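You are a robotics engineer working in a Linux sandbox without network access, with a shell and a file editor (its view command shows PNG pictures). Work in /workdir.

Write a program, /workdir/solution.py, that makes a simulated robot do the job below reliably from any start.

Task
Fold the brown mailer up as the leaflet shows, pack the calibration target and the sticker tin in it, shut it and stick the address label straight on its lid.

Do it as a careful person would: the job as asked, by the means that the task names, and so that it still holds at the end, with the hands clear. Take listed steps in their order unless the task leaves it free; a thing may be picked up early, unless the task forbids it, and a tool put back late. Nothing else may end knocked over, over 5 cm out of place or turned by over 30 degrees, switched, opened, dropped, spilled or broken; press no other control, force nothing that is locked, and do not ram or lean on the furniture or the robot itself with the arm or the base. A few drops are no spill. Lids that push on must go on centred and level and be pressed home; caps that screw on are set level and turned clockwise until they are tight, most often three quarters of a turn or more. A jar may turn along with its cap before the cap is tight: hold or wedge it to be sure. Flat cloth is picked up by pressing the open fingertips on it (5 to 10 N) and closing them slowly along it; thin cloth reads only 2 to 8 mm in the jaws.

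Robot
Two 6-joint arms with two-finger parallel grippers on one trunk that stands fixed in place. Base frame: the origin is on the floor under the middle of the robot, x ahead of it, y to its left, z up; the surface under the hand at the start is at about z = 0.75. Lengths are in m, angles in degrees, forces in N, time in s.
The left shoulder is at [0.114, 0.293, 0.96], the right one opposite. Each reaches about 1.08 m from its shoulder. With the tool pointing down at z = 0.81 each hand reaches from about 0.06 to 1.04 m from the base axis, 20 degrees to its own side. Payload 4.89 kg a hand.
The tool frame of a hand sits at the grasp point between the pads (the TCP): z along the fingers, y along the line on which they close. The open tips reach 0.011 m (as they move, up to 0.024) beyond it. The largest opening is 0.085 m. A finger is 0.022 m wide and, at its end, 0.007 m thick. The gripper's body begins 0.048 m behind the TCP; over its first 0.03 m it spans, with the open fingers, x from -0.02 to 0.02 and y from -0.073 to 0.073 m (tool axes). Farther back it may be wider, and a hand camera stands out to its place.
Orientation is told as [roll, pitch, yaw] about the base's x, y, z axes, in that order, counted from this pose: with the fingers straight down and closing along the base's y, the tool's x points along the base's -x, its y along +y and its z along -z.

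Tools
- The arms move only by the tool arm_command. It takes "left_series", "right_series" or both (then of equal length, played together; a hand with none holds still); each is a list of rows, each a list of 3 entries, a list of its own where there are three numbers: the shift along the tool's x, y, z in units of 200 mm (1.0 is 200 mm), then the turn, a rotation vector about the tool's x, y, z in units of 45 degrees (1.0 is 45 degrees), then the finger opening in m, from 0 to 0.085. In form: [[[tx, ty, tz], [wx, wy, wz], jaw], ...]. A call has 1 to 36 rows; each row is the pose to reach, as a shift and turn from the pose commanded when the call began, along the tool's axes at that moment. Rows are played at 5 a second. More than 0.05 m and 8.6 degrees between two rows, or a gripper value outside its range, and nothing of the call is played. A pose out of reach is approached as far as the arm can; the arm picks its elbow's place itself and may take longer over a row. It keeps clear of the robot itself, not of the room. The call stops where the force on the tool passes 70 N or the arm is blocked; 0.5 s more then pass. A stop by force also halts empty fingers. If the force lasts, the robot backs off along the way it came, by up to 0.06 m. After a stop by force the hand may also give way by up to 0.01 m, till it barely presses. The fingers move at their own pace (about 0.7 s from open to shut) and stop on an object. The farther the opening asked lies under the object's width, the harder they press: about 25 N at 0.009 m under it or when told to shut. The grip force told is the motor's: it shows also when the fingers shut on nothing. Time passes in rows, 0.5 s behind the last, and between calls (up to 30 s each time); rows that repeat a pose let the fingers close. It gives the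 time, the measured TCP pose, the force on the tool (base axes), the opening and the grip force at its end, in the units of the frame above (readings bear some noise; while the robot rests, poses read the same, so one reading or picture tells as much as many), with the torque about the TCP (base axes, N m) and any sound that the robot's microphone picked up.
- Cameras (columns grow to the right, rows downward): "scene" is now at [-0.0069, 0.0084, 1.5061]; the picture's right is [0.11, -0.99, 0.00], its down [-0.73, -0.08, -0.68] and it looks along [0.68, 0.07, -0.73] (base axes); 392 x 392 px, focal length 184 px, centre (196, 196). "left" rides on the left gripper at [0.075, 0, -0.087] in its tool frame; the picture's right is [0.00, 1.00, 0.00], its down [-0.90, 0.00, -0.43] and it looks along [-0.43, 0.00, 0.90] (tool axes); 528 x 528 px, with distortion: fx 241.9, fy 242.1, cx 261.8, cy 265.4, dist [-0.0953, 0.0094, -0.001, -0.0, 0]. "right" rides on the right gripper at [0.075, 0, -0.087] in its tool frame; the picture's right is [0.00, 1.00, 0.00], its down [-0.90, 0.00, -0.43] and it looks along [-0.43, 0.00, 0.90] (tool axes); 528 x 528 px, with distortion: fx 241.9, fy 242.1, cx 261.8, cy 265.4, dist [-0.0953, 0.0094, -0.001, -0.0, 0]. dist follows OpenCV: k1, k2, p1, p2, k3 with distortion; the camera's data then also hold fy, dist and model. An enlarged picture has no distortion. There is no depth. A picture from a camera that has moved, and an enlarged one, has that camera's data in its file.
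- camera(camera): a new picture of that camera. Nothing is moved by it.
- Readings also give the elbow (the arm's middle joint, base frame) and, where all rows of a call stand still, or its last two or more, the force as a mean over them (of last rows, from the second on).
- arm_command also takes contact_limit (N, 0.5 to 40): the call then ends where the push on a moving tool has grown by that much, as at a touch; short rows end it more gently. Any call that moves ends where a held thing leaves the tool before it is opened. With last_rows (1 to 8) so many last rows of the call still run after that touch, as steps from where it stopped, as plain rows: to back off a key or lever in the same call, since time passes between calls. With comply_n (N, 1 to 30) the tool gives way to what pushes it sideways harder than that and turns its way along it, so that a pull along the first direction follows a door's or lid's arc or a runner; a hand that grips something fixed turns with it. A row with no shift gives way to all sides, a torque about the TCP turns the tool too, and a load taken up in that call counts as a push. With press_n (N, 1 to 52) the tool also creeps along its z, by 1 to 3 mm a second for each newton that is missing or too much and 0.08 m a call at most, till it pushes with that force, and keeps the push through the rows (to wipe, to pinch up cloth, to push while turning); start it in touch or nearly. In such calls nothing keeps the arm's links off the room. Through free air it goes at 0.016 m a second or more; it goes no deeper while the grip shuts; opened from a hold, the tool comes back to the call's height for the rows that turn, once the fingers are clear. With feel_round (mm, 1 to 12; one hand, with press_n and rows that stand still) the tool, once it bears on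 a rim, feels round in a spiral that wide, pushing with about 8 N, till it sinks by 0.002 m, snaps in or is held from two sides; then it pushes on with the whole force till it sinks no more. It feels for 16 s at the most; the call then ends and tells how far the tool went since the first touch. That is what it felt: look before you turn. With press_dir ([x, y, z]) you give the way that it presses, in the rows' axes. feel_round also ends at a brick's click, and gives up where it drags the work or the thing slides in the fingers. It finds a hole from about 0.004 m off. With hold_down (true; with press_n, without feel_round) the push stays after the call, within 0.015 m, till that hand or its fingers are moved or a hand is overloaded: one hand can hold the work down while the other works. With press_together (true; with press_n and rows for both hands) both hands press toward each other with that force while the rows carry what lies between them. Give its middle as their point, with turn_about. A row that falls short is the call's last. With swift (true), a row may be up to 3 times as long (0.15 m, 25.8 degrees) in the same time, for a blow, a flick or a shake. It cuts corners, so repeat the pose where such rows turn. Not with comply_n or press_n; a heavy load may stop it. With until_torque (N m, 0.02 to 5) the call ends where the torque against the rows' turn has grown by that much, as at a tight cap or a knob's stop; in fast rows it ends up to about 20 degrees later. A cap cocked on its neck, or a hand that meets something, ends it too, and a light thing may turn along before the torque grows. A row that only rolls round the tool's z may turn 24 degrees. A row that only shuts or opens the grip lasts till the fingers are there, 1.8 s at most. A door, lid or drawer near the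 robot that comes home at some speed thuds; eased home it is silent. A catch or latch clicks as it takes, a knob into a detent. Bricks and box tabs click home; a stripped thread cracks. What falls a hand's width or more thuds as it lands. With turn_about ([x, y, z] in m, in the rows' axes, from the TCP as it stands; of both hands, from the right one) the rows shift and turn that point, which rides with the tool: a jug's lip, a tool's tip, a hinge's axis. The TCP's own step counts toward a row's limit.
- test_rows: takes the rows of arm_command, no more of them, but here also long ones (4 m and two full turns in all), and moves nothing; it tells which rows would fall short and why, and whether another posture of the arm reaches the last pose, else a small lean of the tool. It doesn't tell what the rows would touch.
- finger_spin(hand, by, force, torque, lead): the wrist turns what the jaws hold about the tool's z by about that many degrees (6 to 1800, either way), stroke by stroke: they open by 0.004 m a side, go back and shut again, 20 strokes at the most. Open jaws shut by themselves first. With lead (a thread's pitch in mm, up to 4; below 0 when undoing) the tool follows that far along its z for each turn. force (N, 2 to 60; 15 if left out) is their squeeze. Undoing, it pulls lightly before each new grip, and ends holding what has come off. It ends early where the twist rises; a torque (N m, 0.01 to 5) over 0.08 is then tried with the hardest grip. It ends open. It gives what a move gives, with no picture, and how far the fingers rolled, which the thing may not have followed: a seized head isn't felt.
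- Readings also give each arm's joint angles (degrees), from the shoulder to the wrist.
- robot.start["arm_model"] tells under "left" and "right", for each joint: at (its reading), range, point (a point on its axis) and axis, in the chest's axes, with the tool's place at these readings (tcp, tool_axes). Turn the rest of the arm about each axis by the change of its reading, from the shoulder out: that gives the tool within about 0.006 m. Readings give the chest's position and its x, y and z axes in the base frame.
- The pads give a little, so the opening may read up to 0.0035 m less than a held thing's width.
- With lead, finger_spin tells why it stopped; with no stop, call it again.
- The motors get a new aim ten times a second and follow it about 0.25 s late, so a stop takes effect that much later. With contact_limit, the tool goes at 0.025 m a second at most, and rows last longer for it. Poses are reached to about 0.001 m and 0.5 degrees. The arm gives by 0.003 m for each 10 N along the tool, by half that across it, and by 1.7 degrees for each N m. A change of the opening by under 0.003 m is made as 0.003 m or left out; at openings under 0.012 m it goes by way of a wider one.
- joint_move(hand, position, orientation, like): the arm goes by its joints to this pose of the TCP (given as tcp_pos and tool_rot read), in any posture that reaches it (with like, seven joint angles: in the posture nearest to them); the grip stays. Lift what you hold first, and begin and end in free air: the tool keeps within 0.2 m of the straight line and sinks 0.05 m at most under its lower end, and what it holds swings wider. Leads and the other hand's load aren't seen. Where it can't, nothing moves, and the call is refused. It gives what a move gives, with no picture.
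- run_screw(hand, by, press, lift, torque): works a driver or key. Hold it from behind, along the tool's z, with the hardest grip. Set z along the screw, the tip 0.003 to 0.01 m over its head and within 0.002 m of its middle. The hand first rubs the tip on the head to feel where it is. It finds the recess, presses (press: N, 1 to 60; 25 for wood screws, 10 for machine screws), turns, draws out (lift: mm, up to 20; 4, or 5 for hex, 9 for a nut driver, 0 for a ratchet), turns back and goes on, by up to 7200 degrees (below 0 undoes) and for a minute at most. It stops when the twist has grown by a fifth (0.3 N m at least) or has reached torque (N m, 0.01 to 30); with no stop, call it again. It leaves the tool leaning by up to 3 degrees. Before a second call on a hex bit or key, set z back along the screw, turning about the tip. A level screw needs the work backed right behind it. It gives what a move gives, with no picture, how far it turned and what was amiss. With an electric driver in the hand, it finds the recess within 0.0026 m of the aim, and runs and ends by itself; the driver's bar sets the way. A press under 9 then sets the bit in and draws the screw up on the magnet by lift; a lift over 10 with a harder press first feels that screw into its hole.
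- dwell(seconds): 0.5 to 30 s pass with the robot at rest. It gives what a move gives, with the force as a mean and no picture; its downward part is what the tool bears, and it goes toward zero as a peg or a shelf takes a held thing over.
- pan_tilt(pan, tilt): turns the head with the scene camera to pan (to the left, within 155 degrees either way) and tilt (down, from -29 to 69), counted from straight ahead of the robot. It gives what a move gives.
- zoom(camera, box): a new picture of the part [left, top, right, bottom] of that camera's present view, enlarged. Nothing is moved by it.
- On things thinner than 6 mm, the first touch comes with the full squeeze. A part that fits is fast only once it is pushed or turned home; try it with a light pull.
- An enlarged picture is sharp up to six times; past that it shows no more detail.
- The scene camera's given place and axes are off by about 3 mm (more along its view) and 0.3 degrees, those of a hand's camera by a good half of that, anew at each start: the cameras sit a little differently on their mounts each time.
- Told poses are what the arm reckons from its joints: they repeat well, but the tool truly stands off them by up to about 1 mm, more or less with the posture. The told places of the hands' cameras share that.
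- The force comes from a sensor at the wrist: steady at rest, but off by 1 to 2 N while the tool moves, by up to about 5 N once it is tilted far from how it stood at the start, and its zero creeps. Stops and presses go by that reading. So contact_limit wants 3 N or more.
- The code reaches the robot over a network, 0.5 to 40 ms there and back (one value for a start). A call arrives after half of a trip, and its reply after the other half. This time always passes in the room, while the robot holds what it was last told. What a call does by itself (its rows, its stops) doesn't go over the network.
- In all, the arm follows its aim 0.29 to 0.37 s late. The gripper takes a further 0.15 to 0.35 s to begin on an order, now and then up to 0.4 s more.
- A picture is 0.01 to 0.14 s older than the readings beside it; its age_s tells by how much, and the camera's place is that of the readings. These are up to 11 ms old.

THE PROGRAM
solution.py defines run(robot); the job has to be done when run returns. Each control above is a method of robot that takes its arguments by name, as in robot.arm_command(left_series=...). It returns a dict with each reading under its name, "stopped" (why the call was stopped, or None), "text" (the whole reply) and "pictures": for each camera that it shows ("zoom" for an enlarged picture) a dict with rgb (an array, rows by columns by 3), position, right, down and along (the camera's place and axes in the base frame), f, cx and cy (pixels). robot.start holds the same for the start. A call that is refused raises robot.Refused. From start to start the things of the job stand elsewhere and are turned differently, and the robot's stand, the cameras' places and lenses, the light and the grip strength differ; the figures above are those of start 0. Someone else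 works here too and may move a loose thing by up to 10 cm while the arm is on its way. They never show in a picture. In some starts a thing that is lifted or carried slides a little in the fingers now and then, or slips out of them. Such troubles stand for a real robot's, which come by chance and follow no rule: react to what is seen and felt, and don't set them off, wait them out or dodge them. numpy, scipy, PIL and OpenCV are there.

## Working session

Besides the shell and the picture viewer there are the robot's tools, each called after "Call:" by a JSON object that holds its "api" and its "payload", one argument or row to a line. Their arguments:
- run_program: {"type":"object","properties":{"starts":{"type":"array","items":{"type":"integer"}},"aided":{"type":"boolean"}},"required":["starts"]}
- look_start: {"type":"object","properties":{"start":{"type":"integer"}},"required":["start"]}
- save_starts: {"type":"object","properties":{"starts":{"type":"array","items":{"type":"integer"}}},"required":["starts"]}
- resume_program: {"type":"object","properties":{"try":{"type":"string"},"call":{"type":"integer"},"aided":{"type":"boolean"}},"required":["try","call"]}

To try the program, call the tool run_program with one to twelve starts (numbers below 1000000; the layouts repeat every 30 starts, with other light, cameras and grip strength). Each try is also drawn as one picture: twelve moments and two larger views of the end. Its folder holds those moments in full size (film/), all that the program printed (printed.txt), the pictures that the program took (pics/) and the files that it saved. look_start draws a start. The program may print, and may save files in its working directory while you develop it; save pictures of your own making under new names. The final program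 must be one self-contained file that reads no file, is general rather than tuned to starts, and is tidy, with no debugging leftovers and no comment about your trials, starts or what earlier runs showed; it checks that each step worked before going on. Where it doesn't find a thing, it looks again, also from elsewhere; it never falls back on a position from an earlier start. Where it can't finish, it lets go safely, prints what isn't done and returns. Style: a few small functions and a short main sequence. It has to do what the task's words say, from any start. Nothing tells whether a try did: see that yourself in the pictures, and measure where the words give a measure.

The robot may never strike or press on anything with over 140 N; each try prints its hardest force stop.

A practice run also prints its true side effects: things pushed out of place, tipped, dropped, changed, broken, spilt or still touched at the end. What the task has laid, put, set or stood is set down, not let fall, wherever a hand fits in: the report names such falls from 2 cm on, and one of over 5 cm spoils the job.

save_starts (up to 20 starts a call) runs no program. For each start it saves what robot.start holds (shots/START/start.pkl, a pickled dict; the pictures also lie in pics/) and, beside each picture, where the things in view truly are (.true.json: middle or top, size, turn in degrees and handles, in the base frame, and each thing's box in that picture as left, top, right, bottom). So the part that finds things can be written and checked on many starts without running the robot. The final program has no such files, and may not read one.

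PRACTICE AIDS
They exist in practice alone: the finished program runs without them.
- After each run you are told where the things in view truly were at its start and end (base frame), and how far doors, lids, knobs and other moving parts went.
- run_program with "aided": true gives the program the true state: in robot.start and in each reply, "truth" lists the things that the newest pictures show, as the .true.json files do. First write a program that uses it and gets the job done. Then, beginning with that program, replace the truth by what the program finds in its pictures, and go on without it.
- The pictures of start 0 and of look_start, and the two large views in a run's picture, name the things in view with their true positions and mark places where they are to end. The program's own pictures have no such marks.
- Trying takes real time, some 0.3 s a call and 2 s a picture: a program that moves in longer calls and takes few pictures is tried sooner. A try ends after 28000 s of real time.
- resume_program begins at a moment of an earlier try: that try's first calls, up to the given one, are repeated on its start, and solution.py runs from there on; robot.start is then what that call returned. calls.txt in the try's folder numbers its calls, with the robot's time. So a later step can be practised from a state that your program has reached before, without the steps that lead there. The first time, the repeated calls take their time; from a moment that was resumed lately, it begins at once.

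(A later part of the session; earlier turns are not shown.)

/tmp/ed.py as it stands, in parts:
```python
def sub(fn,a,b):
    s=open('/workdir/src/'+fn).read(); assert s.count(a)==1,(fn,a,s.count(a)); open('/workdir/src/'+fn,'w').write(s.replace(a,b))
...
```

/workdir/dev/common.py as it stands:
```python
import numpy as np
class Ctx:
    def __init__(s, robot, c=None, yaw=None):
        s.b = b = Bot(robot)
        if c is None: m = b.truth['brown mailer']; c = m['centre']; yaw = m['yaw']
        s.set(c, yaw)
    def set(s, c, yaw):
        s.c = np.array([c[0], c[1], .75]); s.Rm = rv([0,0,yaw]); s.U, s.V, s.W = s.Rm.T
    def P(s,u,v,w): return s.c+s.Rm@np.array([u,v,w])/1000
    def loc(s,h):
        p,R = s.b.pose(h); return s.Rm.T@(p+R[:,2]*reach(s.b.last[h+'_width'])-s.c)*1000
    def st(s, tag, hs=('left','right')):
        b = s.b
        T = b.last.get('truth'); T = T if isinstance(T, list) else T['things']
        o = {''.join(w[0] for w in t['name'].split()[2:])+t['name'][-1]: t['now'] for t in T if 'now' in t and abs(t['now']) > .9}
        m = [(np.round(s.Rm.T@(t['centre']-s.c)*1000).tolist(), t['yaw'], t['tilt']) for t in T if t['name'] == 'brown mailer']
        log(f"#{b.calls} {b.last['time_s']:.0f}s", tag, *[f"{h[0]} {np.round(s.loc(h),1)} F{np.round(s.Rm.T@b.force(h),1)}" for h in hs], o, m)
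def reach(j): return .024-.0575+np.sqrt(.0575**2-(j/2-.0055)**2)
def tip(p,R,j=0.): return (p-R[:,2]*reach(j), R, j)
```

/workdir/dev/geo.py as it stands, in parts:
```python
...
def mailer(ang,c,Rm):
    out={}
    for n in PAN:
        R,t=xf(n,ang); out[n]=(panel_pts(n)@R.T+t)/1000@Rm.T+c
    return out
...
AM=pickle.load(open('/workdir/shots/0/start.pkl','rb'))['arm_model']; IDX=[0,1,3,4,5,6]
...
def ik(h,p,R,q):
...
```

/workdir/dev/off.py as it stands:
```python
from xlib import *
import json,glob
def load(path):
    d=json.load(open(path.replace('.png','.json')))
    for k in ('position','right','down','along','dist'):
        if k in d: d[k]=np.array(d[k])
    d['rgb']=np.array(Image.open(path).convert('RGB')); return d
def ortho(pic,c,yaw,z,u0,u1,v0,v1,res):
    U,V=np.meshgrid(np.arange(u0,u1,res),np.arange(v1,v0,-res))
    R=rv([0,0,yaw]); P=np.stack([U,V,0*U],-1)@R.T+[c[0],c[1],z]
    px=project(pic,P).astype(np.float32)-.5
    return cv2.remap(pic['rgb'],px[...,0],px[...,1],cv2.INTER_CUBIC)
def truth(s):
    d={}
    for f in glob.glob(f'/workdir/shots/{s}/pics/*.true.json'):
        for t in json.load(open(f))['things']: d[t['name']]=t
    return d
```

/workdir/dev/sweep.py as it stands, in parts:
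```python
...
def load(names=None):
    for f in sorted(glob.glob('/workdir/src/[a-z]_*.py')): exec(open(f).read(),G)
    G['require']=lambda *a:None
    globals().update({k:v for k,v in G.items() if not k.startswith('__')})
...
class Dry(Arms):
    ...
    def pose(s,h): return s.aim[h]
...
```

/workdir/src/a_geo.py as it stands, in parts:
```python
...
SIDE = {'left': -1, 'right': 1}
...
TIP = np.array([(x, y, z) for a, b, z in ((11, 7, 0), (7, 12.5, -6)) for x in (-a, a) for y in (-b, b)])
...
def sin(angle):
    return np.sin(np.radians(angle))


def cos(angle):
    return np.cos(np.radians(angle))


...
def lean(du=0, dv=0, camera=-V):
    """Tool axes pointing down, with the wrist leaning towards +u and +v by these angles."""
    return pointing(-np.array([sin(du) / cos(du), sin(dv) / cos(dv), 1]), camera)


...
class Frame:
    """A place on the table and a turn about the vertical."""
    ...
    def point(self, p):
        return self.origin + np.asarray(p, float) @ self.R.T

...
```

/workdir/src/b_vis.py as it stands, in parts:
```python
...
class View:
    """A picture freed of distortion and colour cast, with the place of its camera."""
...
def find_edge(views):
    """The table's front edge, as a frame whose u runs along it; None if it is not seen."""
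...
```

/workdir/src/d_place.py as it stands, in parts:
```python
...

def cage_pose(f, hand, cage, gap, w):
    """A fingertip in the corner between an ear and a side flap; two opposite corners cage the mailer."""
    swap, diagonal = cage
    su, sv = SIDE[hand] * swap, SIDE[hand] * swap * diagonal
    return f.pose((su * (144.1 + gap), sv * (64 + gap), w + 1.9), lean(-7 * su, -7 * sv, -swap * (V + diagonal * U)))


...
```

```bash
cd /workdir && python3 - <<'E'
import json,glob
for s in (20,29):
    for c in ('scene','left','right'):
        T=json.load(open(f'shots/{s}/pics/000_{c}.true.json'))
        T=T if isinstance(T,list) else T.get('things',T)
        print(s,c,[(t['name'],t.get('centre'),t.get('yaw'),t.get('size')) for t in T if 'centre' in t])
E
head -c 1500 runs/063_start20/printed.txt; sed -n 1,80p dev/geo.py
```

```text
20 scene [('brown mailer', [0.64, 0.104, 0.751], -103.0, [0.176, 0.103, 0.003]), ('calibration target', [0.723, 0.415, 0.766], -34.0, [0.08, 0.052, 0.016]), ('sticker tin', [0.777, 0.481, 0.766], -46.0, [0.07, 0.046, 0.017]), ('address label', [0.679, -0.253, 0.825], -61.0, [0.07, 0.044, 0.0]), ('brown mailer right inner wall', [0.6, -0.073, 0.751], None, None), ('brown mailer right wall top', [0.607, -0.042, 0.751], None, None), ('brown mailer right outer wall', [0.614, -0.011, 0.751], None, None), ('brown mailer right front ear', [0.539, 0.017, 0.751], None, None), ('label feeder', [0.733, -0.223, 0.787], -61.0, [0.12, 0.118, 0.075]), ('brown mailer right back ear', [0.693, -0.019, 0.751], None, None), ('brown mailer front wall', [0.562, 0.122, 0.751], None, None), ('brown mailer right lid wing', [0.774, -0.028, 0.751], None, None), ('brown mailer back wall', [0.719, 0.086, 0.751], None, None), ('brown mailer lid', [0.796, 0.068, 0.751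], None, None), ('kitting board', [0.747, 0.444, 0.754], -39.0, [0.15, 0.19, 0.008])]
20 left [('brown mailer', [0.64, 0.104, 0.751], -103.0, [0.176, 0.103, 0.003]), ('calibration target', [0.723, 0.415, 0.766], -34.0, [0.08, 0.052, 0.016]), ('sticker tin', [0.777, 0.481, 0.766], -46.0, [0.07, 0.046, 0.017]), ('address label', [0.679, -0.253, 0.825], -61.0, [0.07, 0.044, 0.0]), ('brown mailer right inner wall', [0.6, -0.073, 0.751], None, None), ('brown mailer right wall top', [0.607, -0.042, 0.751], None, None), ('brown mailer right outer wall', [0.614, -0.011, 0.751], None, None), ('brown mailer right front ear', [0.539, 0.017, 0.751], None, None), ('label feeder', [0.733, -0.223, 0.787], -61.0, [0.12, 0.118, 0.075]), ('brown mailer right back ear', [0.693, -0.019, 0.751], None, None), ('brown mailer front wall', [0.562, 0.122, 0.751], None, None), ('brown mailer right lid wing', [0.774, -0.028, 0.751], None, None), ('brown mailer back wall', [0.719, 0.086, 0.751], None, None), ('brown mailer lid', [0.796, 0.068, 0.751], None, None), ('kitting board', [0.747, 0.444, 0.754], -39.0, [0.15, 0.19, 0.008])]
20 right [('brown mailer', [0.64, 0.104, 0.751], -103.0, [0.176, 0.103, 0.003]), ('calibration target', [0.723, 0.415, 0.766], -34.0, [0.08, 0.052, 0.016]), ('sticker tin', [0.777, 0.481, 0.766], -46.0, [0.07, 0.046, 0.017]), ('address label', [0.679, -0.253, 0.825], -61.0, [0.07, 0.044, 0.0]), ('brown mailer right inner wall', [0.6, -0.073, 0.751], None, None), ('brown mailer right wall top', [0.607, -0.042, 0.751], None, None), ('brown mailer right outer wall', [0.614, -0.011, 0.751], None, None), ('brown mailer right front ear', [0.539, 0.017, 0.751], None, None), ('label feeder', [0.733, -0.223, 0.787], -61.0, [0.12, 0.118, 0.075]), ('brown mailer right back ear', [0.693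, -0.019, 0.751], None, None), ('brown mailer front wall', [0.562, 0.122, 0.751], None, None), ('brown mailer right lid wing', [0.774, -0.028, 0.751], None, None), ('brown mailer back wall', [0.719, 0.086, 0.751], None, None), ('brown mailer lid', [0.796, 0.068, 0.751], None, None), ('kitting board', [0.747, 0.444, 0.754], -39.0, [0.15, 0.19, 0.008])]
29 scene [('brown mailer', [0.783, 0.161, 0.751], 153.0, [0.176, 0.103, 0.003]), ('calibration target', [0.876, 0.398, 0.766], 69.0, [0.08, 0.052, 0.016]), ('sticker tin', [0.799, 0.435, 0.766], 57.0, [0.07, 0.046, 0.017]), ('address label', [0.739, -0.262, 0.825], -69.0, [0.07, 0.044, 0.0]), ('brown mailer tuck flap', [0.675, -0.047, 0.751], None, None), ('brown mailer right lid wing', [0.622, 0.064, 0.751], None, None), ('brown mailer lid', [0.709, 0.019, 0.751], None, None), ('label feeder', [0.796, -0.241, 0.787], -69.0, [0.12, 0.118, 0.075]), ('brown mailer right front ear', [0.724, 0.28, 0.751], None, None), ('kitting board', [0.842, 0.414, 0.754], 64.0, [0.15, 0.19, 0.008]), ('brown mailer right inner wall', [0.622, 0.244, 0.751], None, None), ('brown mailer left lid wing', [0.796, -0.026, 0.751], None, None), ('brown mailer right wall top', [0.65, 0.23, 0.751], None, None), ('brown mailer right outer wall', [0.678, 0.215, 0.751], None, None), ('brown mailer right back ear', [0.651, 0.14, 0.751], None, None)]
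29 left [('brown mailer', [0.783, 0.161, 0.751], 153.0, [0.176, 0.103, 0.003]), ('calibration target', [0.876, 0.398, 0.766], 69.0, [0.08, 0.052, 0.016]), ('sticker tin', [0.799, 0.435, 0.766], 57.0, [0.07, 0.046, 0.017]), ('address label', [0.739, -0.262, 0.825], -69.0, [0.07, 0.044, 0.0]), ('brown mailer tuck flap', [0.675, -0.047, 0.751], None, None), ('brown mailer right lid wing', [0.622, 0.064, 0.751], None, None), ('brown mailer lid', [0.709, 0.019, 0.751], None, None), ('label feeder', [0.796, -0.241, 0.787], -69.0, [0.12, 0.118, 0.075]), ('brown mailer right front ear', [0.724, 0.28, 0.751], None, None), ('kitting board', [0.842, 0.414, 0.754], 64.0, [0.15, 0.19, 0.008]), ('brown mailer right inner wall', [0.622, 0.244, 0.751], None, None), ('brown mailer left lid wing', [0.796, -0.026, 0.751], None, None), ('brown mailer right wall top', [0.65, 0.23, 0.751], None, None), ('brown mailer right outer wall', [0.678, 0.215, 0.751], None, None), ('brown mailer right back ear', [0.651, 0.14, 0.751], None, None)]
29 right [('brown mailer', [0.783, 0.161, 0.751], 153.0, [0.176, 0.103, 0.003]), ('calibration target', [0.876, 0.398, 0.766], 69.0, [0.08, 0.052, 0.016]), ('sticker tin', [0.799, 0.435, 0.766], 57.0, [0.07, 0.046, 0.017]), ('address label', [0.739, -0.262, 0.825], -69.0, [0.07, 0.044, 0.0]), ('brown mailer tuck flap', [0.675, -0.047, 0.751], None, None), ('brown mailer right lid wing', [0.622, 0.064, 0.751], None, None), ('brown mailer lid', [0.709, 0.019, 0.751], None, None), ('label feeder', [0.796, -0.241, 0.787], -69.0, [0.12, 0.118, 0.075]), ('brown mailer right front ear', [0.724, 0.28, 0.751], None, None), ('kitting board', [0.842, 0.414, 0.754], 64.0, [0.15, 0.19, 0.008]), ('brown mailer right inner wall', [0.622, 0.244, 0.751], None, None), ('brown mailer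 left lid wing', [0.796, -0.026, 0.751], None, None), ('brown mailer right wall top', [0.65, 0.23, 0.751], None, None), ('brown mailer right outer wall', [0.678, 0.215, 0.751], None, None), ('brown mailer right back ear', [0.651, 0.14, 0.751], None, None)]
The mailer is folded, packed, shut and labelled.
"""offline collision model, metres, base frame"""
from off import *
from common import reach, tip
def seg_box(a,b,r,hx):
    a=np.array([0,*a],float);b=np.array([0,*b],float);d=b-a;L=np.linalg.norm(d);z=d/L
    return ((a+b)/2, np.column_stack([[1,0,0],np.cross(z,[1,0,0]),z]), np.array([hx,r,L/2+r*.7]))
def hand_boxes(j):
    t=reach(j)*1000; j=j*1000; I=np.eye(3); B=[]
    def bx(x0,x1,y0,y1,z0,z1): return (np.array([x0+x1,y0+y1,z0+z1])/2,I,np.abs([x1-x0,y1-y0,z1-z0])/2)
    for s,n in ((1,'+'),(-1,'-')):
        y=j/2; f=j/85; dy,dz=62+4*f,-66-15*f
        B+=[('pad'+n,bx(-11,11,s*y,s*(y+7),t-37.5,t)),('tongue'+n,bx(-7,7,s*(y+7),s*(y+12.5),t-40,t-6)),('knuckle'+n,bx(-13.5,13.5,s*(y+1.5),s*(y+17),t-51,t-38)),
            ('heel'+n,seg_box((s*(y+14),t-43),(s*(y+26),t-51),5,11)),('link'+n,seg_box((s*(y+7.7),t-44.5),(s*13.2,-77.5),6,19.5)),
            ('coupler'+n,seg_box((s*(y+26),t-51),(s*dy,dz),6,11)),('driver'+n,seg_box((s*dy,dz),(s*30.6,-83.5),6,6))]
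    B+=[('palm',bx(-17,17,-24,24,-48,-65)),('palm2',bx(-20,20,-42,42,-65,-95)),('box',bx(-57,-33,-15,15,-128,-88))]
    B+=[('cam',(np.array([80,0,-98.]),rv([0,-25.5,0]),np.array([12,13,12.]))),('stalk',(np.array([53,0,-112.]),rv([0,-25.5,0]),np.array([20,5,4.])))]
    for k in range(3): B.append(('body',(np.array([0,0,-145.]),rv([0,0,30*k]),np.array([28,28,50.]))))
    return [(n,c/1000,R,h/1000) for n,(c,R,h) in B]
def world(p,R,j): return [(n,p+R@c,R@Q,h) for n,c,Q,h in hand_boxes(j)]
def sdf(P,c,R,h):
    q=np.abs((P-c)@R)-h; return np.linalg.norm(np.maximum(q,0),axis=1)+np.minimum(q.max(1),0)
def box_pts(c,R,h,d=.004):
    g=[np.linspace(-a,a,max(2,int(2*a/d)+1)) for a in h]; P=np.stack(np.meshgrid(*g),-1).reshape(-1,3)
    P=P[(np.abs(np.abs(P)-h)<1e-9).sum(1)>=2]; return P@R.T+c
def mir(p): return [(-u,v) for u,v in p][::-1]
def mirv(p): return [(u,-v) for u,v in p][::-1]
EAR=[(85,54),(128.5,54),(131.5,57),(131.5,91),(107,105),(85,106.5)]
WING=[(76.8,112),(92,115.5),(103,123),(115,137),(125,155),(125.3,183.5),(76.8,201)]
PAN={'base':(None,None,None,[(-88.3,-51.5),(88.3,-51.5),(88.3,51.5),(-88.3,51.5)]),
 'front':('base',(0,-51.5),(-1,0),[(-85,-108.8),(85,-108.8),(85,-51.5),(-85,-51.5)]),
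 'back':('base',(0,51.5),(1,0),[(-85,51.5),(85,51.5),(85,109.5),(-85,109.5)]),
 'lid':('back',(0,109.5),(1,0),[(-76.8,109.5),(76.8,109.5),(76.8,209.3),(-76.8,209.3)]),
 'tuck':('lid',(0,209.3),(1,0),[(-72.5,209.3),(72.5,209.3),(72.5,240),(66,254),(53,259.5),(-53,259.5),(-66,254),(-72.5,240)])}
for s,n in ((1,'R'),(-1,'L')):
    f=(lambda p:p) if s>0 else mir
    PAN['earF'+n]=('front',(85*s,0),(0,-s),f(mirv(EAR))); PAN['earB'+n]=('back',(85*s,0),(0,-s),f(EAR)); PAN['wing'+n]=('lid',(76.8*s,0),(0,-s),f(WING))
    PAN['out'+n]=('base',(88.3*s,0),(0,-s),f([(88.3,-52.7),(146.3,-52.7),(146.3,52.7),(88.3,52.7)]))
    PAN['top'+n]=('out'+n,(146.3*s,0),(0,-s),f([(146.3,-49),(153.1,-49),(153.1,49),(146.3,49)]))
    PAN['in'+n]=('top'+n,(153.1*s,0),(0,-s),f([(153.1,-49),(207.8,-45.8),(207.8,45.8),(153.1,49)]))
def xf(name,ang):
    par,pv,ax,_=PAN[name]
    if par is None: return np.eye(3),np.zeros(3)
    R,t=xf(par,ang); Q=rv(np.array([*ax,0])*ang.get(name,0)); pv=np.array([*pv,1.5])
    return R@Q, t+R@(pv-Q@pv)
_pp={}
def panel_pts(name):
    if name not in _pp:
        poly=np.array(PAN[name][3],np.float32); P=[]
        for a,b in zip(poly,np.roll(poly,-1,0)): P+=list(np.linspace(a,b,int(np.linalg.norm(b-a)/2)+2))
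        lo,hi=poly.min(0),poly.max(0)
        P+=[(u,v) for u in np.arange(lo[0],hi[0],3) for v in np.arange(lo[1],hi[1],3) if cv2.pointPolygonTest(poly,(float(u),float(v)),False)>0]
        P=np.array(P); _pp[name]=np.c_[P,np.full(len(P),1.5)]
    return _pp[name]
def mailer(ang,c,Rm):
    out={}
    for n in PAN:
        R,t=xf(n,ang); out[n]=(panel_pts(n)@R.T+t)/1000@Rm.T+c
    return out
def clear(pose,M,thr=.008):
    res={}
    for n,c,R,h in world(*pose):
        for k,P in M.items():
            if np.linalg.norm(P.mean(0)-c)>.11+np.linalg.norm(h): continue
            d=sdf(P,c,R,h).min()-.0015
            if d<thr: res[n,k]=min(res.get((n,k),9),d)
    return res
def hand_pts(pose,d=.005): return np.vstack([box_pts(c,R,h,d) for n,c,R,h in world(*pose)])
def table_gap(pose,edge):
    P=hand_pts(pose,.004); q=np.c_[edge-P[:,0],P[:,2]-.75]
    return (np.linalg.norm(np.maximum(q,0),axis=1)+np.minimum(q.max(1),0)).min()
def hand_gap(a,b):
    P=hand_pts(a); return min(sdf(P,c,R,h).min() for n,c,R,h in world(*b))
AM=pickle.load(open('/workdir/shots/0/start.pkl','rb'))['arm_model']; IDX=[0,1,3,4,5,6]
def fk(h,q):
    m=AM[h]; R=np.eye(3); t=np.array([0,0,.96]); pts=[];ax=[]
    for k,i in enumerate(IDX):
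        a=np.array(m['axis'][i]);p=np.array(m['point'][i]); pts.append(R@p+t); ax.append(R@a)
        Q=rv(unit(a)*(q[k]-m['at'][i])); t=t+R@(p-Q@p); R=R@Q
    return R@np.array(m['tcp'])+t, R@np.array(m['tool_axes']).T, np.array(pts), np.array(ax)
def home(h): return np.array(AM[h]['at'])[IDX]
```

```bash
cd /workdir && python3 - <<'E'
import json,glob,pickle,re
L=pickle.load(open('dev/layouts.pkl','rb')); L=dict(L) if isinstance(L,dict) else dict(enumerate(L))
import sys; sys.path.insert(0,'dev')
N={'mailer':'brown mailer','label':'address label','feeder':'label feeder','board':'kitting board','target':'calibration target','tin':'sticker tin'}
for s in range(20,30):
    T={}
    for c in ('scene','left','right'):
        t=json.load(open(f'shots/{s}/pics/000_{c}.true.json')); t=t if isinstance(t,list) else t['things']
        T.update({x['name']:x for x in t})
    d={k:(T[n]['centre'][0]*1000,T[n]['centre'][1]*1000,T[n]['yaw']) if n in T else None for k,n in N.items()}
    print(s,d)
    L[s]=d
pickle.dump(L,open('dev/layouts30_raw.pkl','wb'))
E
sed -n 1,30p runs/063_start20/calls.txt | cut -c1-200; sed -n 1,200p src/b_vis.py
```

```text
20 {'mailer': (640.0, 104.0, -103.0), 'label': (679.0, -253.0, -61.0), 'feeder': (733.0, -223.0, -61.0), 'board': (747.0, 444.0, -39.0), 'target': (723.0, 415.0, -34.0), 'tin': (777.0, 481.0, -46.0)}
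21 {'mailer': (676.0, 43.0, -95.0), 'label': (655.0, -251.0, -118.0), 'feeder': (709.0, -280.0, -118.0), 'board': (650.0, 405.0, -171.0), 'target': (644.0, 442.0, -166.0), 'tin': (657.0, 357.0, -178.0)}
22 {'mailer': (689.0, 46.0, -119.0), 'label': (635.0, -291.0, -97.0), 'feeder': (696.0, -299.0, -97.0), 'board': (730.0, 358.0, 146.0), 'target': (751.0, 390.0, 151.0), 'tin': (703.0, 318.0, 139.0)}
23 {'mailer': (628.0, -14.0, -63.0), 'label': (579.0, -347.0, -117.0), 'feeder': (634.0, -374.0, -117.0), 'board': (609.0, 331.0, 154.0), 'target': (626.0, 365.0, 159.0), 'tin': (588.0, 288.0, 147.0)}
24 {'mailer': (625.0, -131.0, -126.0), 'label': (615.0, -430.0, -117.0), 'feeder': (669.0, -458.0, -117.0), 'board': (705.0, 238.0, -29.0), 'target': (687.0, 205.0, -24.0), 'tin': (728.0, 280.0, -36.0)}
25 {'mailer': (579.0, 69.0, -112.0), 'label': (489.0, -249.0, -94.0), 'feeder': (550.0, -253.0, -94.0), 'board': None, 'target': (662.0, 443.0, -84.0), 'tin': (747.0, 444.0, -96.0)}
26 {'mailer': (641.0, 86.0, -78.0), 'label': (606.0, -292.0, -93.0), 'feeder': (667.0, -295.0, -93.0), 'board': None, 'target': (827.0, 402.0, 129.0), 'tin': (755.0, 354.0, 117.0)}
27 {'mailer': (697.0, 73.0, -9.0), 'label': (620.0, -330.0, -53.0), 'feeder': (669.0, -293.0, -53.0), 'board': (797.0, 425.0, -93.0), 'target': (759.0, 427.0, -88.0), 'tin': (845.0, 422.0, -100.0)}
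28 {'mailer': (686.0, -6.0, -127.0), 'label': (619.0, -349.0, -92.0), 'feeder': (680.0, -351.0, -92.0), 'board': (685.0, 351.0, -170.0), 'target': (678.0, 389.0, -165.0), 'tin': (693.0, 304.0, -177.0)}
29 {'mailer': (783.0, 161.0, 153.0), 'label': (739.0, -262.0, -69.0), 'feeder': (796.0, -241.0, -69.0), 'board': (842.0, 414.0, 64.0), 'target': (876.0, 398.0, 69.0), 'tin': (799.0, 435.0, 57.0)}
1 2.0 s arm_command
2 3.1 s dwell
3 3.1 s camera
4 3.2 s camera
5 8.7 s arm_command
6 9.8 s dwell
7 9.8 s camera
8 9.9 s camera
9 14.6 s arm_command
10 15.7 s dwell
11 15.7 s camera
12 15.8 s camera
13 18.8 s arm_command
14 19.8 s dwell
15 19.8 s camera
16 19.9 s camera
17 21.7 s arm_command
18 23.2 s arm_command
19 31.4 s arm_command
20 32.9 s arm_command
21 34.7 s arm_command
22 35.7 s dwell
23 35.8 s camera
24 35.8 s camera
25 38.8 s arm_command
26 40.0 s arm_command
27 41.3 s arm_command
28 42.9 s arm_command
29 49.6 s arm_command
30 58.1 s dwell
# ---------------------------------------------------------------- seeing

def card_cue(r, g, b):
    return ramp((r - b) / (r + b + 0.05), 0.05, 0.19)


def tin_cue(r, g, b):
    return ramp((b - g) / (b + g + 0.05), 0.12, 0.24)


def board_cue(r, g, b):
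    return ramp(g, 0.8, 0.55) * ramp(b - r, -0.06, 0.0)


def dark_cue(r, g, b):
    return ramp(np.maximum(r, b), 0.75, 0.35)


def ink_cue(r, g, b):
    return ramp(np.log(g + 0.02), -0.4, -1.2)


def white_cue(r, g, b):
    return ramp(np.minimum(r, b), 0.45, 0.85)


class View:
    """A picture freed of distortion and colour cast, with the place of its camera."""

    def __init__(self, name, picture, mount, white, hands):
        self.name, self.mount = name, mount
        self.eye = np.array(picture['position']) * 1000
        self.axes = np.array([picture['right'], picture['down'], picture['along']])
        self.K = np.array([[picture['f'], 0, picture['cx'] - 0.5],
                           [0, picture.get('fy', picture['f']), picture['cy'] - 0.5], [0, 0, 1]])
        rgb = np.dstack([picture['rgb'], np.ones(picture['rgb'].shape[:2])]).astype(np.float32)
        if 'dist' in picture:
            rgb = cv2.undistort(rgb, self.K, np.array(picture['dist'], float))
        self.size = rgb.shape[:2]
        self.clear = (rgb[..., 3] > 0.99) * (1 - self.cover([s for h in hands for s in gripper_shape(h)]))
        self.rgb = cv2.GaussianBlur(rgb[..., :3], (0, 0), 0.7)
        table = self.table_colour()
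        self.white = table if white is None else white * np.clip(table[2] / white[2], 0.8, 1.3)
        self.rgb /= self.white

    def pixel(self, points, mount=None):
        mount = self.mount if mount is None else mount
        q = ((points - self.eye) @ self.axes.T - mount[:3]) @ turn(mount[3:], 1) @ self.K.T
        return q[..., :2] / np.maximum(q[..., 2:], 10)

    def cover(self, solids):
        mask = np.zeros(self.size, np.uint8)
        for solid in solids:
            hull = cv2.convexHull(np.clip(self.pixel(solid) * 8, -1e5, 1e5).astype(np.int32))
            cv2.fillConvexPoly(mask, hull, 1, shift=3)
        return mask.astype(np.float32)

    def table_colour(self):
        work_area = prism(rectangle(400, 950, -500, 600), TABLE, TABLE)
        colours = self.rgb[self.cover([work_area]) * self.clear > 0]
        require(len(colours) > 100, 'the camera does not see the table')
        low, high = np.percentile(colours[:, 2], (75, 92))
        return np.median(colours[(colours[:, 2] >= low) & (colours[:, 2] <= high)], axis=0)

    def cue(self, kind):
        return kind(*self.rgb.transpose(2, 0, 1)).astype(np.float32)

    def outline(self, solids, spacing=4):
        """Points on the silhouette, as weights on the solids' corners, and their outward normals."""
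        corners = np.vstack(solids)
        pixels, unit, first, weights, normals = self.pixel(corners), np.eye(len(corners)), 0, [], []
        for solid in solids:
            hull = first + cv2.convexHull(pixels[first:first + len(solid)].astype(np.float32), returnPoints=False)[:, 0]
            first += len(solid)
            for a, b in zip(hull, np.roll(hull, -1)):
                along = pixels[b] - pixels[a]
                count = int(min(np.hypot(*along), 400) / spacing)
                for t in (np.arange(count) + 0.5) / max(count, 1):
                    weights.append(unit[a] * (1 - t) + unit[b] * t)
                    normals.append(np.array([along[1], -along[0]]) / np.hypot(*along))
        weights, normals = np.reshape(weights, (-1, len(corners))), np.reshape(normals, (-1, 2))
        outer = sample(self.cover(solids), self.pixel(weights @ corners) + 2.5 * normals) < 0.3
        return weights[outer], normals[outer]

    def edges(self, cue, pixels, normals, reach):
        """How far along each normal the cue ends, and whether that stretch is in clear view."""
        offsets = np.arange(-reach - 1, reach + 2)
        path = pixels[:, None] + offsets[:, None] * normals[:, None]
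        profile = sample(self.cue(cue), path)
        fall = np.maximum(profile[:, :-2] - profile[:, 2:], 0)
        offsets = offsets[1:-1]
        best = (fall * (1 - 0.4 * np.abs(offsets) / reach)).argmax(axis=1)
        peak = fall * (np.abs(offsets - offsets[best, None]) <= 2)
        found = peak.sum(axis=1) > 0.9
        offset = np.where(found, peak @ offsets / (peak.sum(axis=1) + 1e-9), np.nan)
        return offset, sample(self.clear, path).min(axis=1) > 0.9


def sample(image, pixels):
    """The image's values at these pixels; zero outside it."""
    return map_coordinates(image, [pixels[..., 1], pixels[..., 0]], order=1)


Sighting = namedtuple('Sighting', 'frame folds support')
REACHES, PRIOR_WEIGHT = (10, 6, 4, 3), 8


def search(views, cue, solids, around, reach, yaws, pitch):
    """The frame, out of a grid of them, in which the shape's outline best follows the cue."""
    steps = np.arange(-reach, reach + 1, pitch)
    shifts = np.array([(x, y, 0) for x in steps for y in steps])
    score = np.zeros((len(yaws), len(shifts)))
    for view in views:
        blur = max(0.5 * pitch * view.K[0, 0] / np.linalg.norm(view.eye - around.origin), 1)
        image = cv2.GaussianBlur((view.cue(cue) - 0.5) * view.clear, (0, 0), blur)
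        for k, yaw in enumerate(yaws):
            placed = [Frame(around.x, around.y, yaw).point(solid) for solid in solids]
            weights, normals = view.outline(placed, spacing=max(4, 3 * blur))
            pixels = view.pixel((weights @ np.vstack(placed))[None] + shifts[:, None])
            step = 2 * blur * normals
            score[k] += (sample(image, pixels - step) - sample(image, pixels + step)).sum(axis=1) / (len(normals) + 5)
    k, best = np.unravel_index(score.argmax(), score.shape)
    return Frame(*(around.origin + shifts[best])[:2], yaws[k])


def refine(views, cue, shape, frame, folds=(), loose=(), mounts=None, reaches=REACHES):
    """Fit the frame, the loose folds and, if given, the cameras' mounts to the cue's edges."""
    folds, cameras = dict(folds), list(mounts or ())
    first = np.array([frame.x, frame.y, frame.yaw, 0, *(folds[n] for n in loose), *np.zeros(6 * len(cameras))])
    spread = np.array([60, 60, 20, 1, *[15] * len(loose), *[1, 1, 1, 0.1, 0.1, 0.1] * len(cameras)])
    leeway = np.array([np.inf] * 4 + [18] * len(loose) + [np.inf] * 6 * len(cameras))

    def solids(x):
        return [Frame(*x[:3]).point(solid) for solid in shape({**folds, **dict(zip(loose, x[4:]))})]

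    def mount(x, view):
        changes = dict(zip(cameras, x[4 + len(loose):].reshape(-1, 6)))
        return view.mount + changes.get(view.name, 0)

    def misses(x):
        corners = np.vstack(solids(x))
        return np.concatenate([((view.pixel(weights @ corners, mount(x, view)) - edge) * normals).sum(axis=1) + x[3]
                               for view, weights, normals, edge in matches])

    def costs(x):
        return np.concatenate([misses(x), np.tile((x - first) / spread, PRIOR_WEIGHT)])

    x = first
    for reach in reaches:
        matches, expected, placed = [], 0, solids(x)
        for view in views:
            weights, normals = view.outline(placed)
            pixels = view.pixel(weights @ np.vstack(placed), mount(x, view))
            offset, clear = view.edges(cue, pixels, normals, reach)
            use = clear & np.isfinite(offset)
            matches.append((view, weights[use], normals[use], (pixels + offset[:, None] * normals)[use]))
            expected += clear.sum()
        x = least_squares(costs, x, bounds=(first - leeway, first + leeway), loss='cauchy', f_scale=reach / 4,
                          x_scale=spread, max_nfev=8).x
    support = (np.abs(misses(x)) < 1.5).sum() / (expected + 5)
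    if mounts:
        mounts.update({view.name: mount(x, view) for view in views})
    return Sighting(Frame(*x[:3]), {**folds, **dict(zip(loose, x[4:]))}, support)


def find_edge(views):
    """The table's front edge, as a frame whose u runs along it; None if it is not seen."""
    xs, slopes, ys = np.arange(330, 680.0), np.arange(-8, 8, 0.2), np.arange(-400, 501, 20.0)
    score = np.zeros((len(slopes), len(xs) - 6))
    for view in views:
        for k, slope in enumerate(slopes):
            line = np.stack(np.broadcast_arrays(xs[:, None] - ys * sin(slope) / cos(slope), ys, TABLE), axis=-1)
            light, clear = (sample(image, view.pixel(line)) for image in (view.rgb[..., 1], view.clear))
            score[k] += (np.tanh((light[6:] - light[:-6]) * 2) * clear[6:] * clear[:-6]).sum(axis=1)
    k, best = np.unravel_index(score.argmax(), score.shape)
    return Frame(xs[best + 3], 0, slopes[k] - 90) if score.max() > 5 else None
```

```bash
cd /workdir && cp dev/layouts.pkl dev/layouts20.pkl && python3 - <<'E'
import sys; sys.path.insert(0,'dev')
import sweep
from sweep import *
L=pickle.load(open('dev/layouts30_raw.pkl','rb'))
for s in range(20,30):
    st=pickle.load(open(f'shots/{s}/start.pkl','rb'))
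    views=[View(n,st['pictures'][n],np.zeros(6),None,[]) for n in ('scene',)]
    e=find_edge(views); d=L[s]; d['edge']=int(round((e.x-390)/50)*50+390)
    if d['board'] is None:
        t,n=np.array(d['target'][:2]),np.array(d['tin'][:2]); c=t+(n-t)*38/86; d['board']=(*c.round(),d['target'][2]-5)
    print(s,round(e.x),d['edge'],d['board'])
pickle.dump(L,open('dev/layouts.pkl','wb'))
A=np.array([[d['edge'],d['mailer'][0]-d['edge'],d['mailer'][1],d['mailer'][2],d['board'][0]-d['edge'],d['board'][1],d['board'][1]-d['mailer'][1],d['feeder'][0]-d['edge'],d['feeder'][1],d['feeder'][1]-d['mailer'][1],d['feeder'][2],d['board'][1]-d['feeder'][1]] for d in L.values()])
np.set_printoptions(linewidth=200,suppress=True)
print('edge mdx my myaw bdx by by-my fdx fy fy-my fyaw by-fy')
print(np.c_[np.arange(30),A.round()].astype(int)); print(A.min(0).round(),A.max(0).round(),sep='\n')
E
```

```text
20 488 490 (747.0, 444.0, -39.0)
21 491 490 (650.0, 405.0, -171.0)
22 493 490 (730.0, 358.0, 146.0)
23 442 440 (609.0, 331.0, 154.0)
24 428 440 (705.0, 238.0, -29.0)
25 383 390 (np.float64(700.0), np.float64(443.0), -89.0)
26 487 490 (np.float64(795.0), np.float64(381.0), 124.0)
27 483 490 (797.0, 425.0, -93.0)
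28 535 540 (685.0, 351.0, -170.0)
29 571 590 (842.0, 414.0, 64.0)
edge mdx my myaw bdx by by-my fdx fy fy-my fyaw by-fy
[[   0  490  178  173 -119  282  468  295  243 -170 -343  -76  638]
 [   1  440  228   19    0  127  443  424  168 -229 -248 -100  672]
 [   2  540  179  -59 -121  194  245  304  205 -330 -270  -60  574]
 [   3  490  116   56  -73  223  375  319  188 -355 -411 -100  730]
 [   4  490  145   80 -104  248  448  368  207 -247 -327 -128  695]
 [   5  540  118   45 -155  251  306  261  243 -373 -418 -113  679]
 [   6  440  124  -32 -101  177  362  394  236 -368 -336 -106  730]
 [   7  490  211  184 -173  309  487  303  223 -266 -450 -107  753]
 [   8  490  136  -17  -66  228  361  378  243 -351 -334  -98  712]
 [   9  440  116  105  -85  225  460  355  222 -284 -389 -113  744]
 [  10  590  133  -86 -124  119  281  367  154 -363 -277  -63  644]
 [  11  390  164    1  -53  191  422  421  156 -254 -255  -80  676]
 [  12  440  200  171 -131  157  499  328  150 -257 -428  -70  756]
 [  13  440  169   66 -160  287  409  343  136 -341 -407 -103  750]
 [  14  540  146  135   45  256  460  325  144 -171 -306 -102  631]
 [  15  540  154  -27 -117  183  316  343  137 -355 -328  -91  671]
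 [  16  490  218  -11  177  176  379  390  153 -338 -327  -90  717]
 [  17  490  136   21  -65  285  372  351  183 -318 -339  -82  690]
 [  18  540  204   84  -59  156  395  311  206 -207 -291  -76  602]
 [  19  490  180   88  -61  281  400  312  216 -281 -369 -118  681]
 [  20  490  150  104 -103  257  444  340  243 -223 -327  -61  667]
 [  21  490  186   43  -95  160  405  362  219 -280 -323 -118  685]
 [  22  490  199   46 -119  240  358  312  206 -299 -345  -97  657]
 [  23  440  188  -14  -63  169  331  345  194 -374 -360 -117  705]
 [  24  440  185 -131 -126  265  238  369  229 -458 -327 -117  696]
 [  25  390  189   69 -112  310  443  374  160 -253 -322  -94  696]
 [  26  490  151   86  -78  305  381  295  177 -295 -381  -93  676]
 [  27  490  207   73   -9  307  425  352  179 -293 -366  -53  718]
 [  28  540  146   -6 -127  145  351  357  140 -351 -345  -92  702]
 [  29  590  193  161  153  252  414  253  206 -241 -402  -69  655]]
[ 390.  116. -131. -173.  119.  238.  253.  136. -458. -450. -128.  574.]
[ 590.  228.  184.  177.  310.  499.  424.  243. -170. -248.  -53.  756.]
```

```bash
cd /workdir && cat dev/ed.py && python3 - <<'E'
import sys; sys.path.insert(0,'dev')
from ed import *
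sub('d_place.py','''def cage_pose(f, hand, cage, gap, w):
    """A fingertip in the corner between an ear and a side flap; two opposite corners cage the mailer."""
    swap, diagonal = cage
    su, sv = SIDE[hand] * swap, SIDE[hand] * swap * diagonal
    return f.pose((su * (144.1 + gap), sv * (64 + gap), w + 1.9), lean(-7 * su, -7 * sv, -swap * (V + diagonal * U)))
''','''def stretch(point, hand):
    """The way along the table from the arm's first axis to this point."""
    return (point - (60, -420 * SIDE[hand], 0)) * (1, 1, 0)


def cage_pose(f, hand, cage, gap, w):
    """A fingertip in the corner between an ear and a side flap; two opposite corners cage the mailer.

    The wrist leans over the card, and towards the robot as well where the arm would not reach otherwise.
    """
    swap, diagonal = cage
    corner = SIDE[hand] * swap * (U + diagonal * V)
    wrist = stretch(f.point(corner * (114, 34, 0)), hand) @ f.R
    tilt = -7 * corner - 0.22 * wrist * max(1 - 870 / np.linalg.norm(wrist), 0)
    R = lean(*tilt[:2], SIDE[hand] * diagonal * tilt)
    du, dv, dw = (TIP[:4] @ R.T).max(axis=0)
    return f.pose(corner * (131.6 + du + gap, 51.5 + dv + gap, 0) + W * (w + dw), R)
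''')
E
python3 - <<'E'
import sys; sys.path.insert(0,'/workdir/dev')
import sweep
from sweep import *
def old(f, hand, cage, gap, w):
    swap, diagonal = cage
    su, sv = SIDE[hand] * swap, SIDE[hand] * swap * diagonal
    return f.pose((su * (144.1 + gap), sv * (64 + gap), w + 1.9), lean(-7 * su, -7 * sv, -swap * (V + diagonal * U)))
f=Frame(600,50,-70)
for cage in [(a,c) for a in (-1,1) for c in (-1,1)]:
    for h in SIDE:
        a,b=old(f,h,cage,2,1),cage_pose(f,h,cage,2,1); print(cage,h,(a.p-b.p).round(2),np.abs(a.R-b.R).max().round(4))
f=Frame(783,161,153)
for h in SIDE:
    a,b=old(f,h,(-1,-1),2,1),cage_pose(f,h,(-1,-1),2,1); print(h,a.p.round(),b.p.round(),(f.R.T@a.R).round(2).tolist(),(f.R.T@b.R).round(2).tolist())
E
```

```text
def sub(fn,a,b):
    s=open('/workdir/src/'+fn).read(); assert s.count(a)==1,(fn,a,s.count(a)); open('/workdir/src/'+fn,'w').write(s.replace(a,b))
def between(fn,a,b,new):
    s=open('/workdir/src/'+fn).read(); i=s.index(a); j=s.index(b,i) if b else len(s); open('/workdir/src/'+fn,'w').write(s[:i]+new+s[j:])
(-1, -1) left [0.07 0.15 0.02] 0.0
(-1, -1) right [-0.07 -0.15  0.02] 0.0
(-1, 1) left [-0.15  0.07  0.02] 0.0
(-1, 1) right [ 0.15 -0.07  0.02] 0.0
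(1, -1) left [-0.07 -0.15  0.02] 0.0
(1, -1) right [0.07 0.15 0.02] 0.0
(1, 1) left [ 0.15 -0.07  0.02] 0.0
(1, 1) right [-0.15  0.07  0.02] 0.0
left [684. 282. 776.] [684. 282. 776.] [[-0.7, 0.71, 0.12], [0.7, 0.71, -0.12], [-0.17, 0.0, -0.99]] [[-0.7, 0.71, 0.12], [0.7, 0.71, -0.12], [-0.17, 0.0, -0.99]]
right [882.  40. 776.] [877.  37. 777.] [[-0.7, 0.71, -0.12], [0.7, 0.71, 0.12], [0.17, 0.0, -0.99]] [[-0.85, -0.45, -0.28], [-0.43, 0.89, -0.14], [0.31, 0.0, -0.95]]
```

```bash
cd /workdir && python3 - <<'E'
import sys; sys.path.insert(0,'/workdir/dev')
import sweep
from sweep import *
np.set_printoptions(linewidth=200,suppress=True,precision=3)
for h in SIDE:
    m=geo.AM[h]; print(h,m['at']); print(np.c_[np.array(m['point']),np.array(m['axis'])]); print(m['tcp'],m['range'])
h='right'
for w in (0,130,240):
  for du,dv in ((0,0),(0,-15),(0,-30),(15,0),(-15,0),(0,10)):
    out=[]
    for ang in (0,28,50):
        a=Dry(); q=a.q[h]; last=None
        for D in range(600,1150,4):
            f=Frame(60+D*cos(ang),-420+D*sin(ang),ang-90); po=f.pose((0,0,w),lean(du,dv))
            q2,e,_=geo.ik(h,po.p/1000,po.R,q)
            if e>.001: break
            q=q2; last=po; LD=D
        wr=last.p-242*last.R[:,2]-(60,-420,960); out.append((LD,round(np.hypot(*wr[:2])),round(np.linalg.norm(wr))))
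    print(w,du,dv,out)
E
```

```text
left [-22.97, 2.34, 0.0, 110.97, 113.3, 90.0, -23.0]
[[ 0.06   0.42   0.     0.     0.    -1.   ]
 [ 0.114  0.293  0.    -0.39   0.921  0.   ]
 [ 0.114  0.293  0.     0.     0.     0.   ]
 [ 0.079  0.42   0.425 -0.39   0.921  0.   ]
 [ 0.41   0.561  0.27   0.39  -0.921  0.   ]
 [ 0.46   0.444  0.27   0.921  0.39  -0.   ]
 [ 0.552  0.483  0.17   0.     0.     1.   ]]
[0.5517, 0.4828, 0.0274] [[-170.0, 170.0], [-95.0, 112.0], [0.0, 0.0], [2.0, 164.0], [-66.0, 273.0], [-170.0, 170.0], [-175.0, 175.0]]
right [24.35, 16.84, 0.0, 84.07, 101.02, 89.95, 24.46]
[[ 0.06  -0.42   0.     0.     0.     1.   ]
 [ 0.003 -0.294  0.    -0.412  0.911  0.   ]
 [ 0.003 -0.294  0.     0.     0.     0.   ]
 [ 0.169 -0.363  0.407 -0.412  0.911  0.   ]
 [ 0.52  -0.204  0.333  0.412 -0.911  0.   ]
 [ 0.468 -0.088  0.333 -0.911 -0.412 -0.002]
 [ 0.559 -0.047  0.233  0.001  0.002 -1.   ]]
[0.5591, -0.0468, 0.0907] [[-170.0, 170.0], [-95.0, 112.0], [0.0, 0.0], [2.0, 164.0], [-66.0, 273.0], [-170.0, 170.0], [-175.0, 175.0]]
0 0 0 [(924, 924, 926), (924, 924, 926), (924, 924, 926)]
0 0 -15 [(992, 923, 924), (992, 923, 924), (992, 923, 924)]
0 0 -30 [(1044, 911, 911), (1044, 911, 911), (1044, 911, 911)]
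0 15 0 [(920, 923, 924), (920, 923, 924), (920, 923, 924)]
0 -15 0 [(920, 923, 924), (920, 923, 924), (920, 923, 924)]
0 0 10 [(876, 922, 924), (876, 922, 924), (876, 922, 924)]
130 0 0 [(904, 904, 923), (904, 904, 923), (904, 904, 923)]
130 0 -15 [(976, 907, 924), (976, 907, 924), (976, 907, 924)]
130 0 -30 [(1040, 907, 919), (1040, 907, 919), (1040, 907, 919)]
130 15 0 [(904, 907, 924), (904, 907, 924), (904, 907, 924)]
130 -15 0 [(904, 907, 924), (904, 907, 924), (904, 907, 924)]
130 0 10 [(852, 898, 916), (852, 898, 916), (852, 898, 916)]
240 0 0 [(872, 872, 921), (872, 872, 921), (872, 872, 921)]
240 0 -15 [(948, 879, 925), (948, 879, 925), (948, 879, 925)]
240 0 -30 [(1020, 887, 924), (1020, 887, 924), (1020, 887, 924)]
240 15 0 [(868, 871, 917), (868, 871, 917), (868, 871, 917)]
240 -15 0 [(872, 875, 920), (872, 875, 920), (872, 875, 920)]
240 0 10 [(820, 866, 914), (820, 866, 914), (820, 866, 914)]
```

```bash
cd /workdir && ls runs | tail -12; cat runs/064_start29/log.txt | head -30; cat dev/plan_rows.py dev/probe.py dev/probe_show.py; sed -n 80,130p dev/geo.py
```

```text
063_start24
063_start25
063_start26
063_start27
063_start28
063_start29
064_start27
064_start29
065_start27
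066_start27
067_start27
068_start27
#0 0s survey
   #4 feeder (796.8,-241.6,289.9) err(0.8,0.5,-1.1) sup 0.62
   edge 592.0 -90.0 board (843.8,412.5,64.4) err(-0.6,-2.2,0.4) blank (783.6,159.0,152.6) err(-1.5,1.5,-0.4) [-0.07 -0.14 -2.73  0.02 -0.03  0.02] [ 0.26  0.33  5.97 -0.02  0.09 -0.04]
   #12 mailer (784.1,159.4,152.6) err(-1.7,0.9,-0.4) sup 0.96 | 
#12 14s slide_to_station
   #13  right hand out of reach, approached as far as the arm can: r
PRINT Backing out because a pose is out of reach.
   #14  right hand out of reach, approached as far as the arm can: r
PRINT Stopped because a pose is out of reach. Not done: fold the mailer, pack the calibration target, pack the sticker tin, shut the lid, stick the label on.
#14 19s let_go
   #16  right hand out of reach, approached as far as the arm can: r
end #16 23s real 23s cpu 5s | 
"""collect all rows of the job for virtual stations -> /workdir/dev/rows.pkl (for test_rows probing)"""
import sys; sys.path.insert(0,"/workdir/dev")
import sweep
from sweep import *
G=sweep.G
class Rec(Arms):
    def __init__(s):
        s.aim={h:overhead(Frame(600,60,-90),240,aside=SIDE[h]*150) for h in SIDE}; s.trail=[]; s.all=[]; s.tag=''; s.state={'left_grip_force':20}; s.label=False
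    clicked=property(lambda s:True,lambda s,v:None)
    def pose(s,h): return s.aim[h]
    def force(s,h): return np.zeros(3)
    def wait(s,t): pass
    def look(s,*h): return []
    def pinches_card(s,h): return True
    def play(s,rows,**o):
        n=len(next(iter(rows.values())))
        for i in range(n):
            for h,p in rows.items(): s.aim[h]=p[i]
            if i%2==0 or i==n-1: s.all.append((s.tag,{h:(s.aim[h].p,s.aim[h].R,s.aim[h].jaw) for h in SIDE}))
        return n,False
NAMES='raise_front_wall crease_back_wall raise_back_wall hold_front_wall fold_ears right_back_wall raise_side_wall lock_side_wall find_item pick put fold_wing crease_tuck close_lid find_label take_label lay_label press_label tip_back'.split()
ORIG={n:G[n] for n in NAMES}
def one(edge,y,dv=0,feeder=None,board=None):
    a=Rec(); b=Bench(Frame(edge,0,-90),board or Frame(edge+180,y+330,-100),feeder or Frame(edge+160,y-340,-80))
    G['choose_station']=lambda b:Frame(edge+22+dv,y,-90)
    G['sight_mailer']=lambda v,near,folds,*k:Sighting(near,folds,1); G['misfit']=lambda *k:0
    G['sight_item']=lambda v,item,floor,near,reach,**k:near
    G['holds']=lambda a,item:a.aim['left'].jaw==item.width-10; G['find_feeder']=lambda v,near,r:near; G['sight_label']=lambda v,near,*k:near
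    G['holds_label']=lambda a:a.label; done=set()
    G['sight_inside']=lambda item,m:(m.find(),np.zeros(3) if item.name in done else None)[1]
    def hook(n):
        def w(*k,**kw):
            old=a.tag; a.tag=n+''.join(' '+x for x in k if isinstance(x,str)); r=ORIG[n](*k,**kw); a.tag='after '+a.tag
            if n=='put': done.add(k[1].name)
            if n=='take_label': a.label=r=True
            if n=='lay_label': a.label=False
            return r
        G[n]=w
    for n in ORIG: hook(n)
    M=Mailer(a,b,G['choose_station'](b)); G['fold_tray'](a,M); G['pack'](a,TARGET,M,b); G['pack'](a,TIN,M,b)
    G['hold_front_wall'](a,M.frame,M.station,'left',G['tip_back']); G['shut'](a,M); G['stick_label'](a,M,b)
    return a.all
if __name__=='__main__':
    out={k:one(*k) for k in eval(sys.argv[1])}
    if len(sys.argv)>2: out={k:[r for r in v if re.search(sys.argv[2],r[0])] for k,v in out.items()}
    print({k:len(v) for k,v in out.items()}); pickle.dump(out,open('/workdir/dev/rows.pkl','wb'))
import pickle, re, numpy as np
from scipy.spatial.transform import Rotation
DOWN=np.diag([-1.,1,-1])
def run(robot):
    S=robot.start; out=[]
    P={h:(np.array(S[h+'_tcp_pos'])*1000,Rotation.from_euler('xyz',S[h+'_tool_rot'],degrees=True).as_matrix()@DOWN) for h in('left','right')}
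    for key,rows in pickle.load(open('/workdir/dev/rows.pkl','rb')).items():
        k=0
        while k<len(rows):
            n=36
            while True:
                ch=rows[k:k+n]
                kw={h+'_series':[[((r[h][0]-p)@R/200).tolist(),(Rotation.from_matrix(R.T@r[h][1]).as_rotvec(degrees=True)/45).tolist(),float(r[h][2])/1000] for _,r in ch] for h,(p,R) in P.items()}
                try: t=robot.test_rows(**kw)['text']; break
                except robot.Refused as e:
                    n=n//2
                    if n==0: t=str(e); n=1; break
            out.append((key,k,[c[0] for c in ch],t)); k+=n
    pickle.dump(out,open('probe.pkl','wb'))
import pickle,glob,re
o=pickle.load(open(sorted(glob.glob('/workdir/runs/*/probe.pkl'))[-1],'rb'))
for key,k,tags,t in o:
    for h,rows,why in re.findall(r'(\w+) hand would fall short: row ([\d, ]+) \(([^)]*)\)',t):
        rows=[int(x) for x in rows.split(',')]
        print(key,k,h,f'{rows[0]}-{rows[-1]}({len(rows)})',sorted({tags[r-1] for r in rows}),why.replace("the arm would meet the robot's ",'')[:170])
def home(h): return np.array(AM[h]['at'])[IDX]
def ik(h,p,R,q):
    q=np.array(q,float)
    for it in range(80):
        p1,R1,pts,ax=fk(h,q); e=np.r_[p-p1,.3*Rot.from_matrix(R@R1.T).as_rotvec()]
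        if np.linalg.norm(e)<2e-4: break
        J=np.vstack([np.cross(ax,p1-pts).T,.3*ax.T]); d=np.degrees(J.T@np.linalg.solve(J@J.T+1e-5*np.eye(6),e))
        q+=d*min(1,12/np.abs(d).max())
    rg=np.array(AM[h]['range'])[IDX]
    return q,np.linalg.norm(e),np.minimum(q-rg[:,0],rg[:,1]-q)
def capsules(h,q):
    p,R,P,A=fk(h,q); z=R[:,2]; w3=p-z*.242; lat=A[1]
    sh=P[1]; up=sh+lat*((P[0]-sh)@lat)*0; side=np.sign((P[0]-sh)@lat)*lat
    e_up=P[2]-side*((P[2]-sh)@side); e_fo=P[2]; w1=P[3]; w2=P[4]
    return [('upper',sh,e_up,.06),('elbow',e_up-side*.04,e_fo+side*.03,.06),('fore',e_fo,w1,.045),('w1',w1+side*.02,w2,.043),('w2',w2-unit(w3-w2)*.02,w3,.043),('w3',w3-z*.015,p-z*.10,.042)]
def seg_d(a,b,c,d):
    s=np.linspace(0,1,25)[:,None]; P=a+(b-a)*s; t=np.clip((P-c)@(d-c)/((d-c)@(d-c)),0,1)[:,None]
    return np.linalg.norm(P-c-t*(d-c),axis=1).min()
def arm_gap(ql,qr):
    return min((seg_d(a,b,c,d)-r-s,n,m) for n,a,b,r in capsules('left',ql) for m,c,d,s in capsules('right',qr))
def draw(im,pic,poses,ang=None,c=None,Rm=None,k=1):
    for pose in poses:
        for n,cc,R,h in world(*pose):
            for q in project(pic,box_pts(cc,R,h,.002))*k: cv2.circle(im,(int(q[0]),int(q[1])),0,(0,255,0),-1)
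    return im
```

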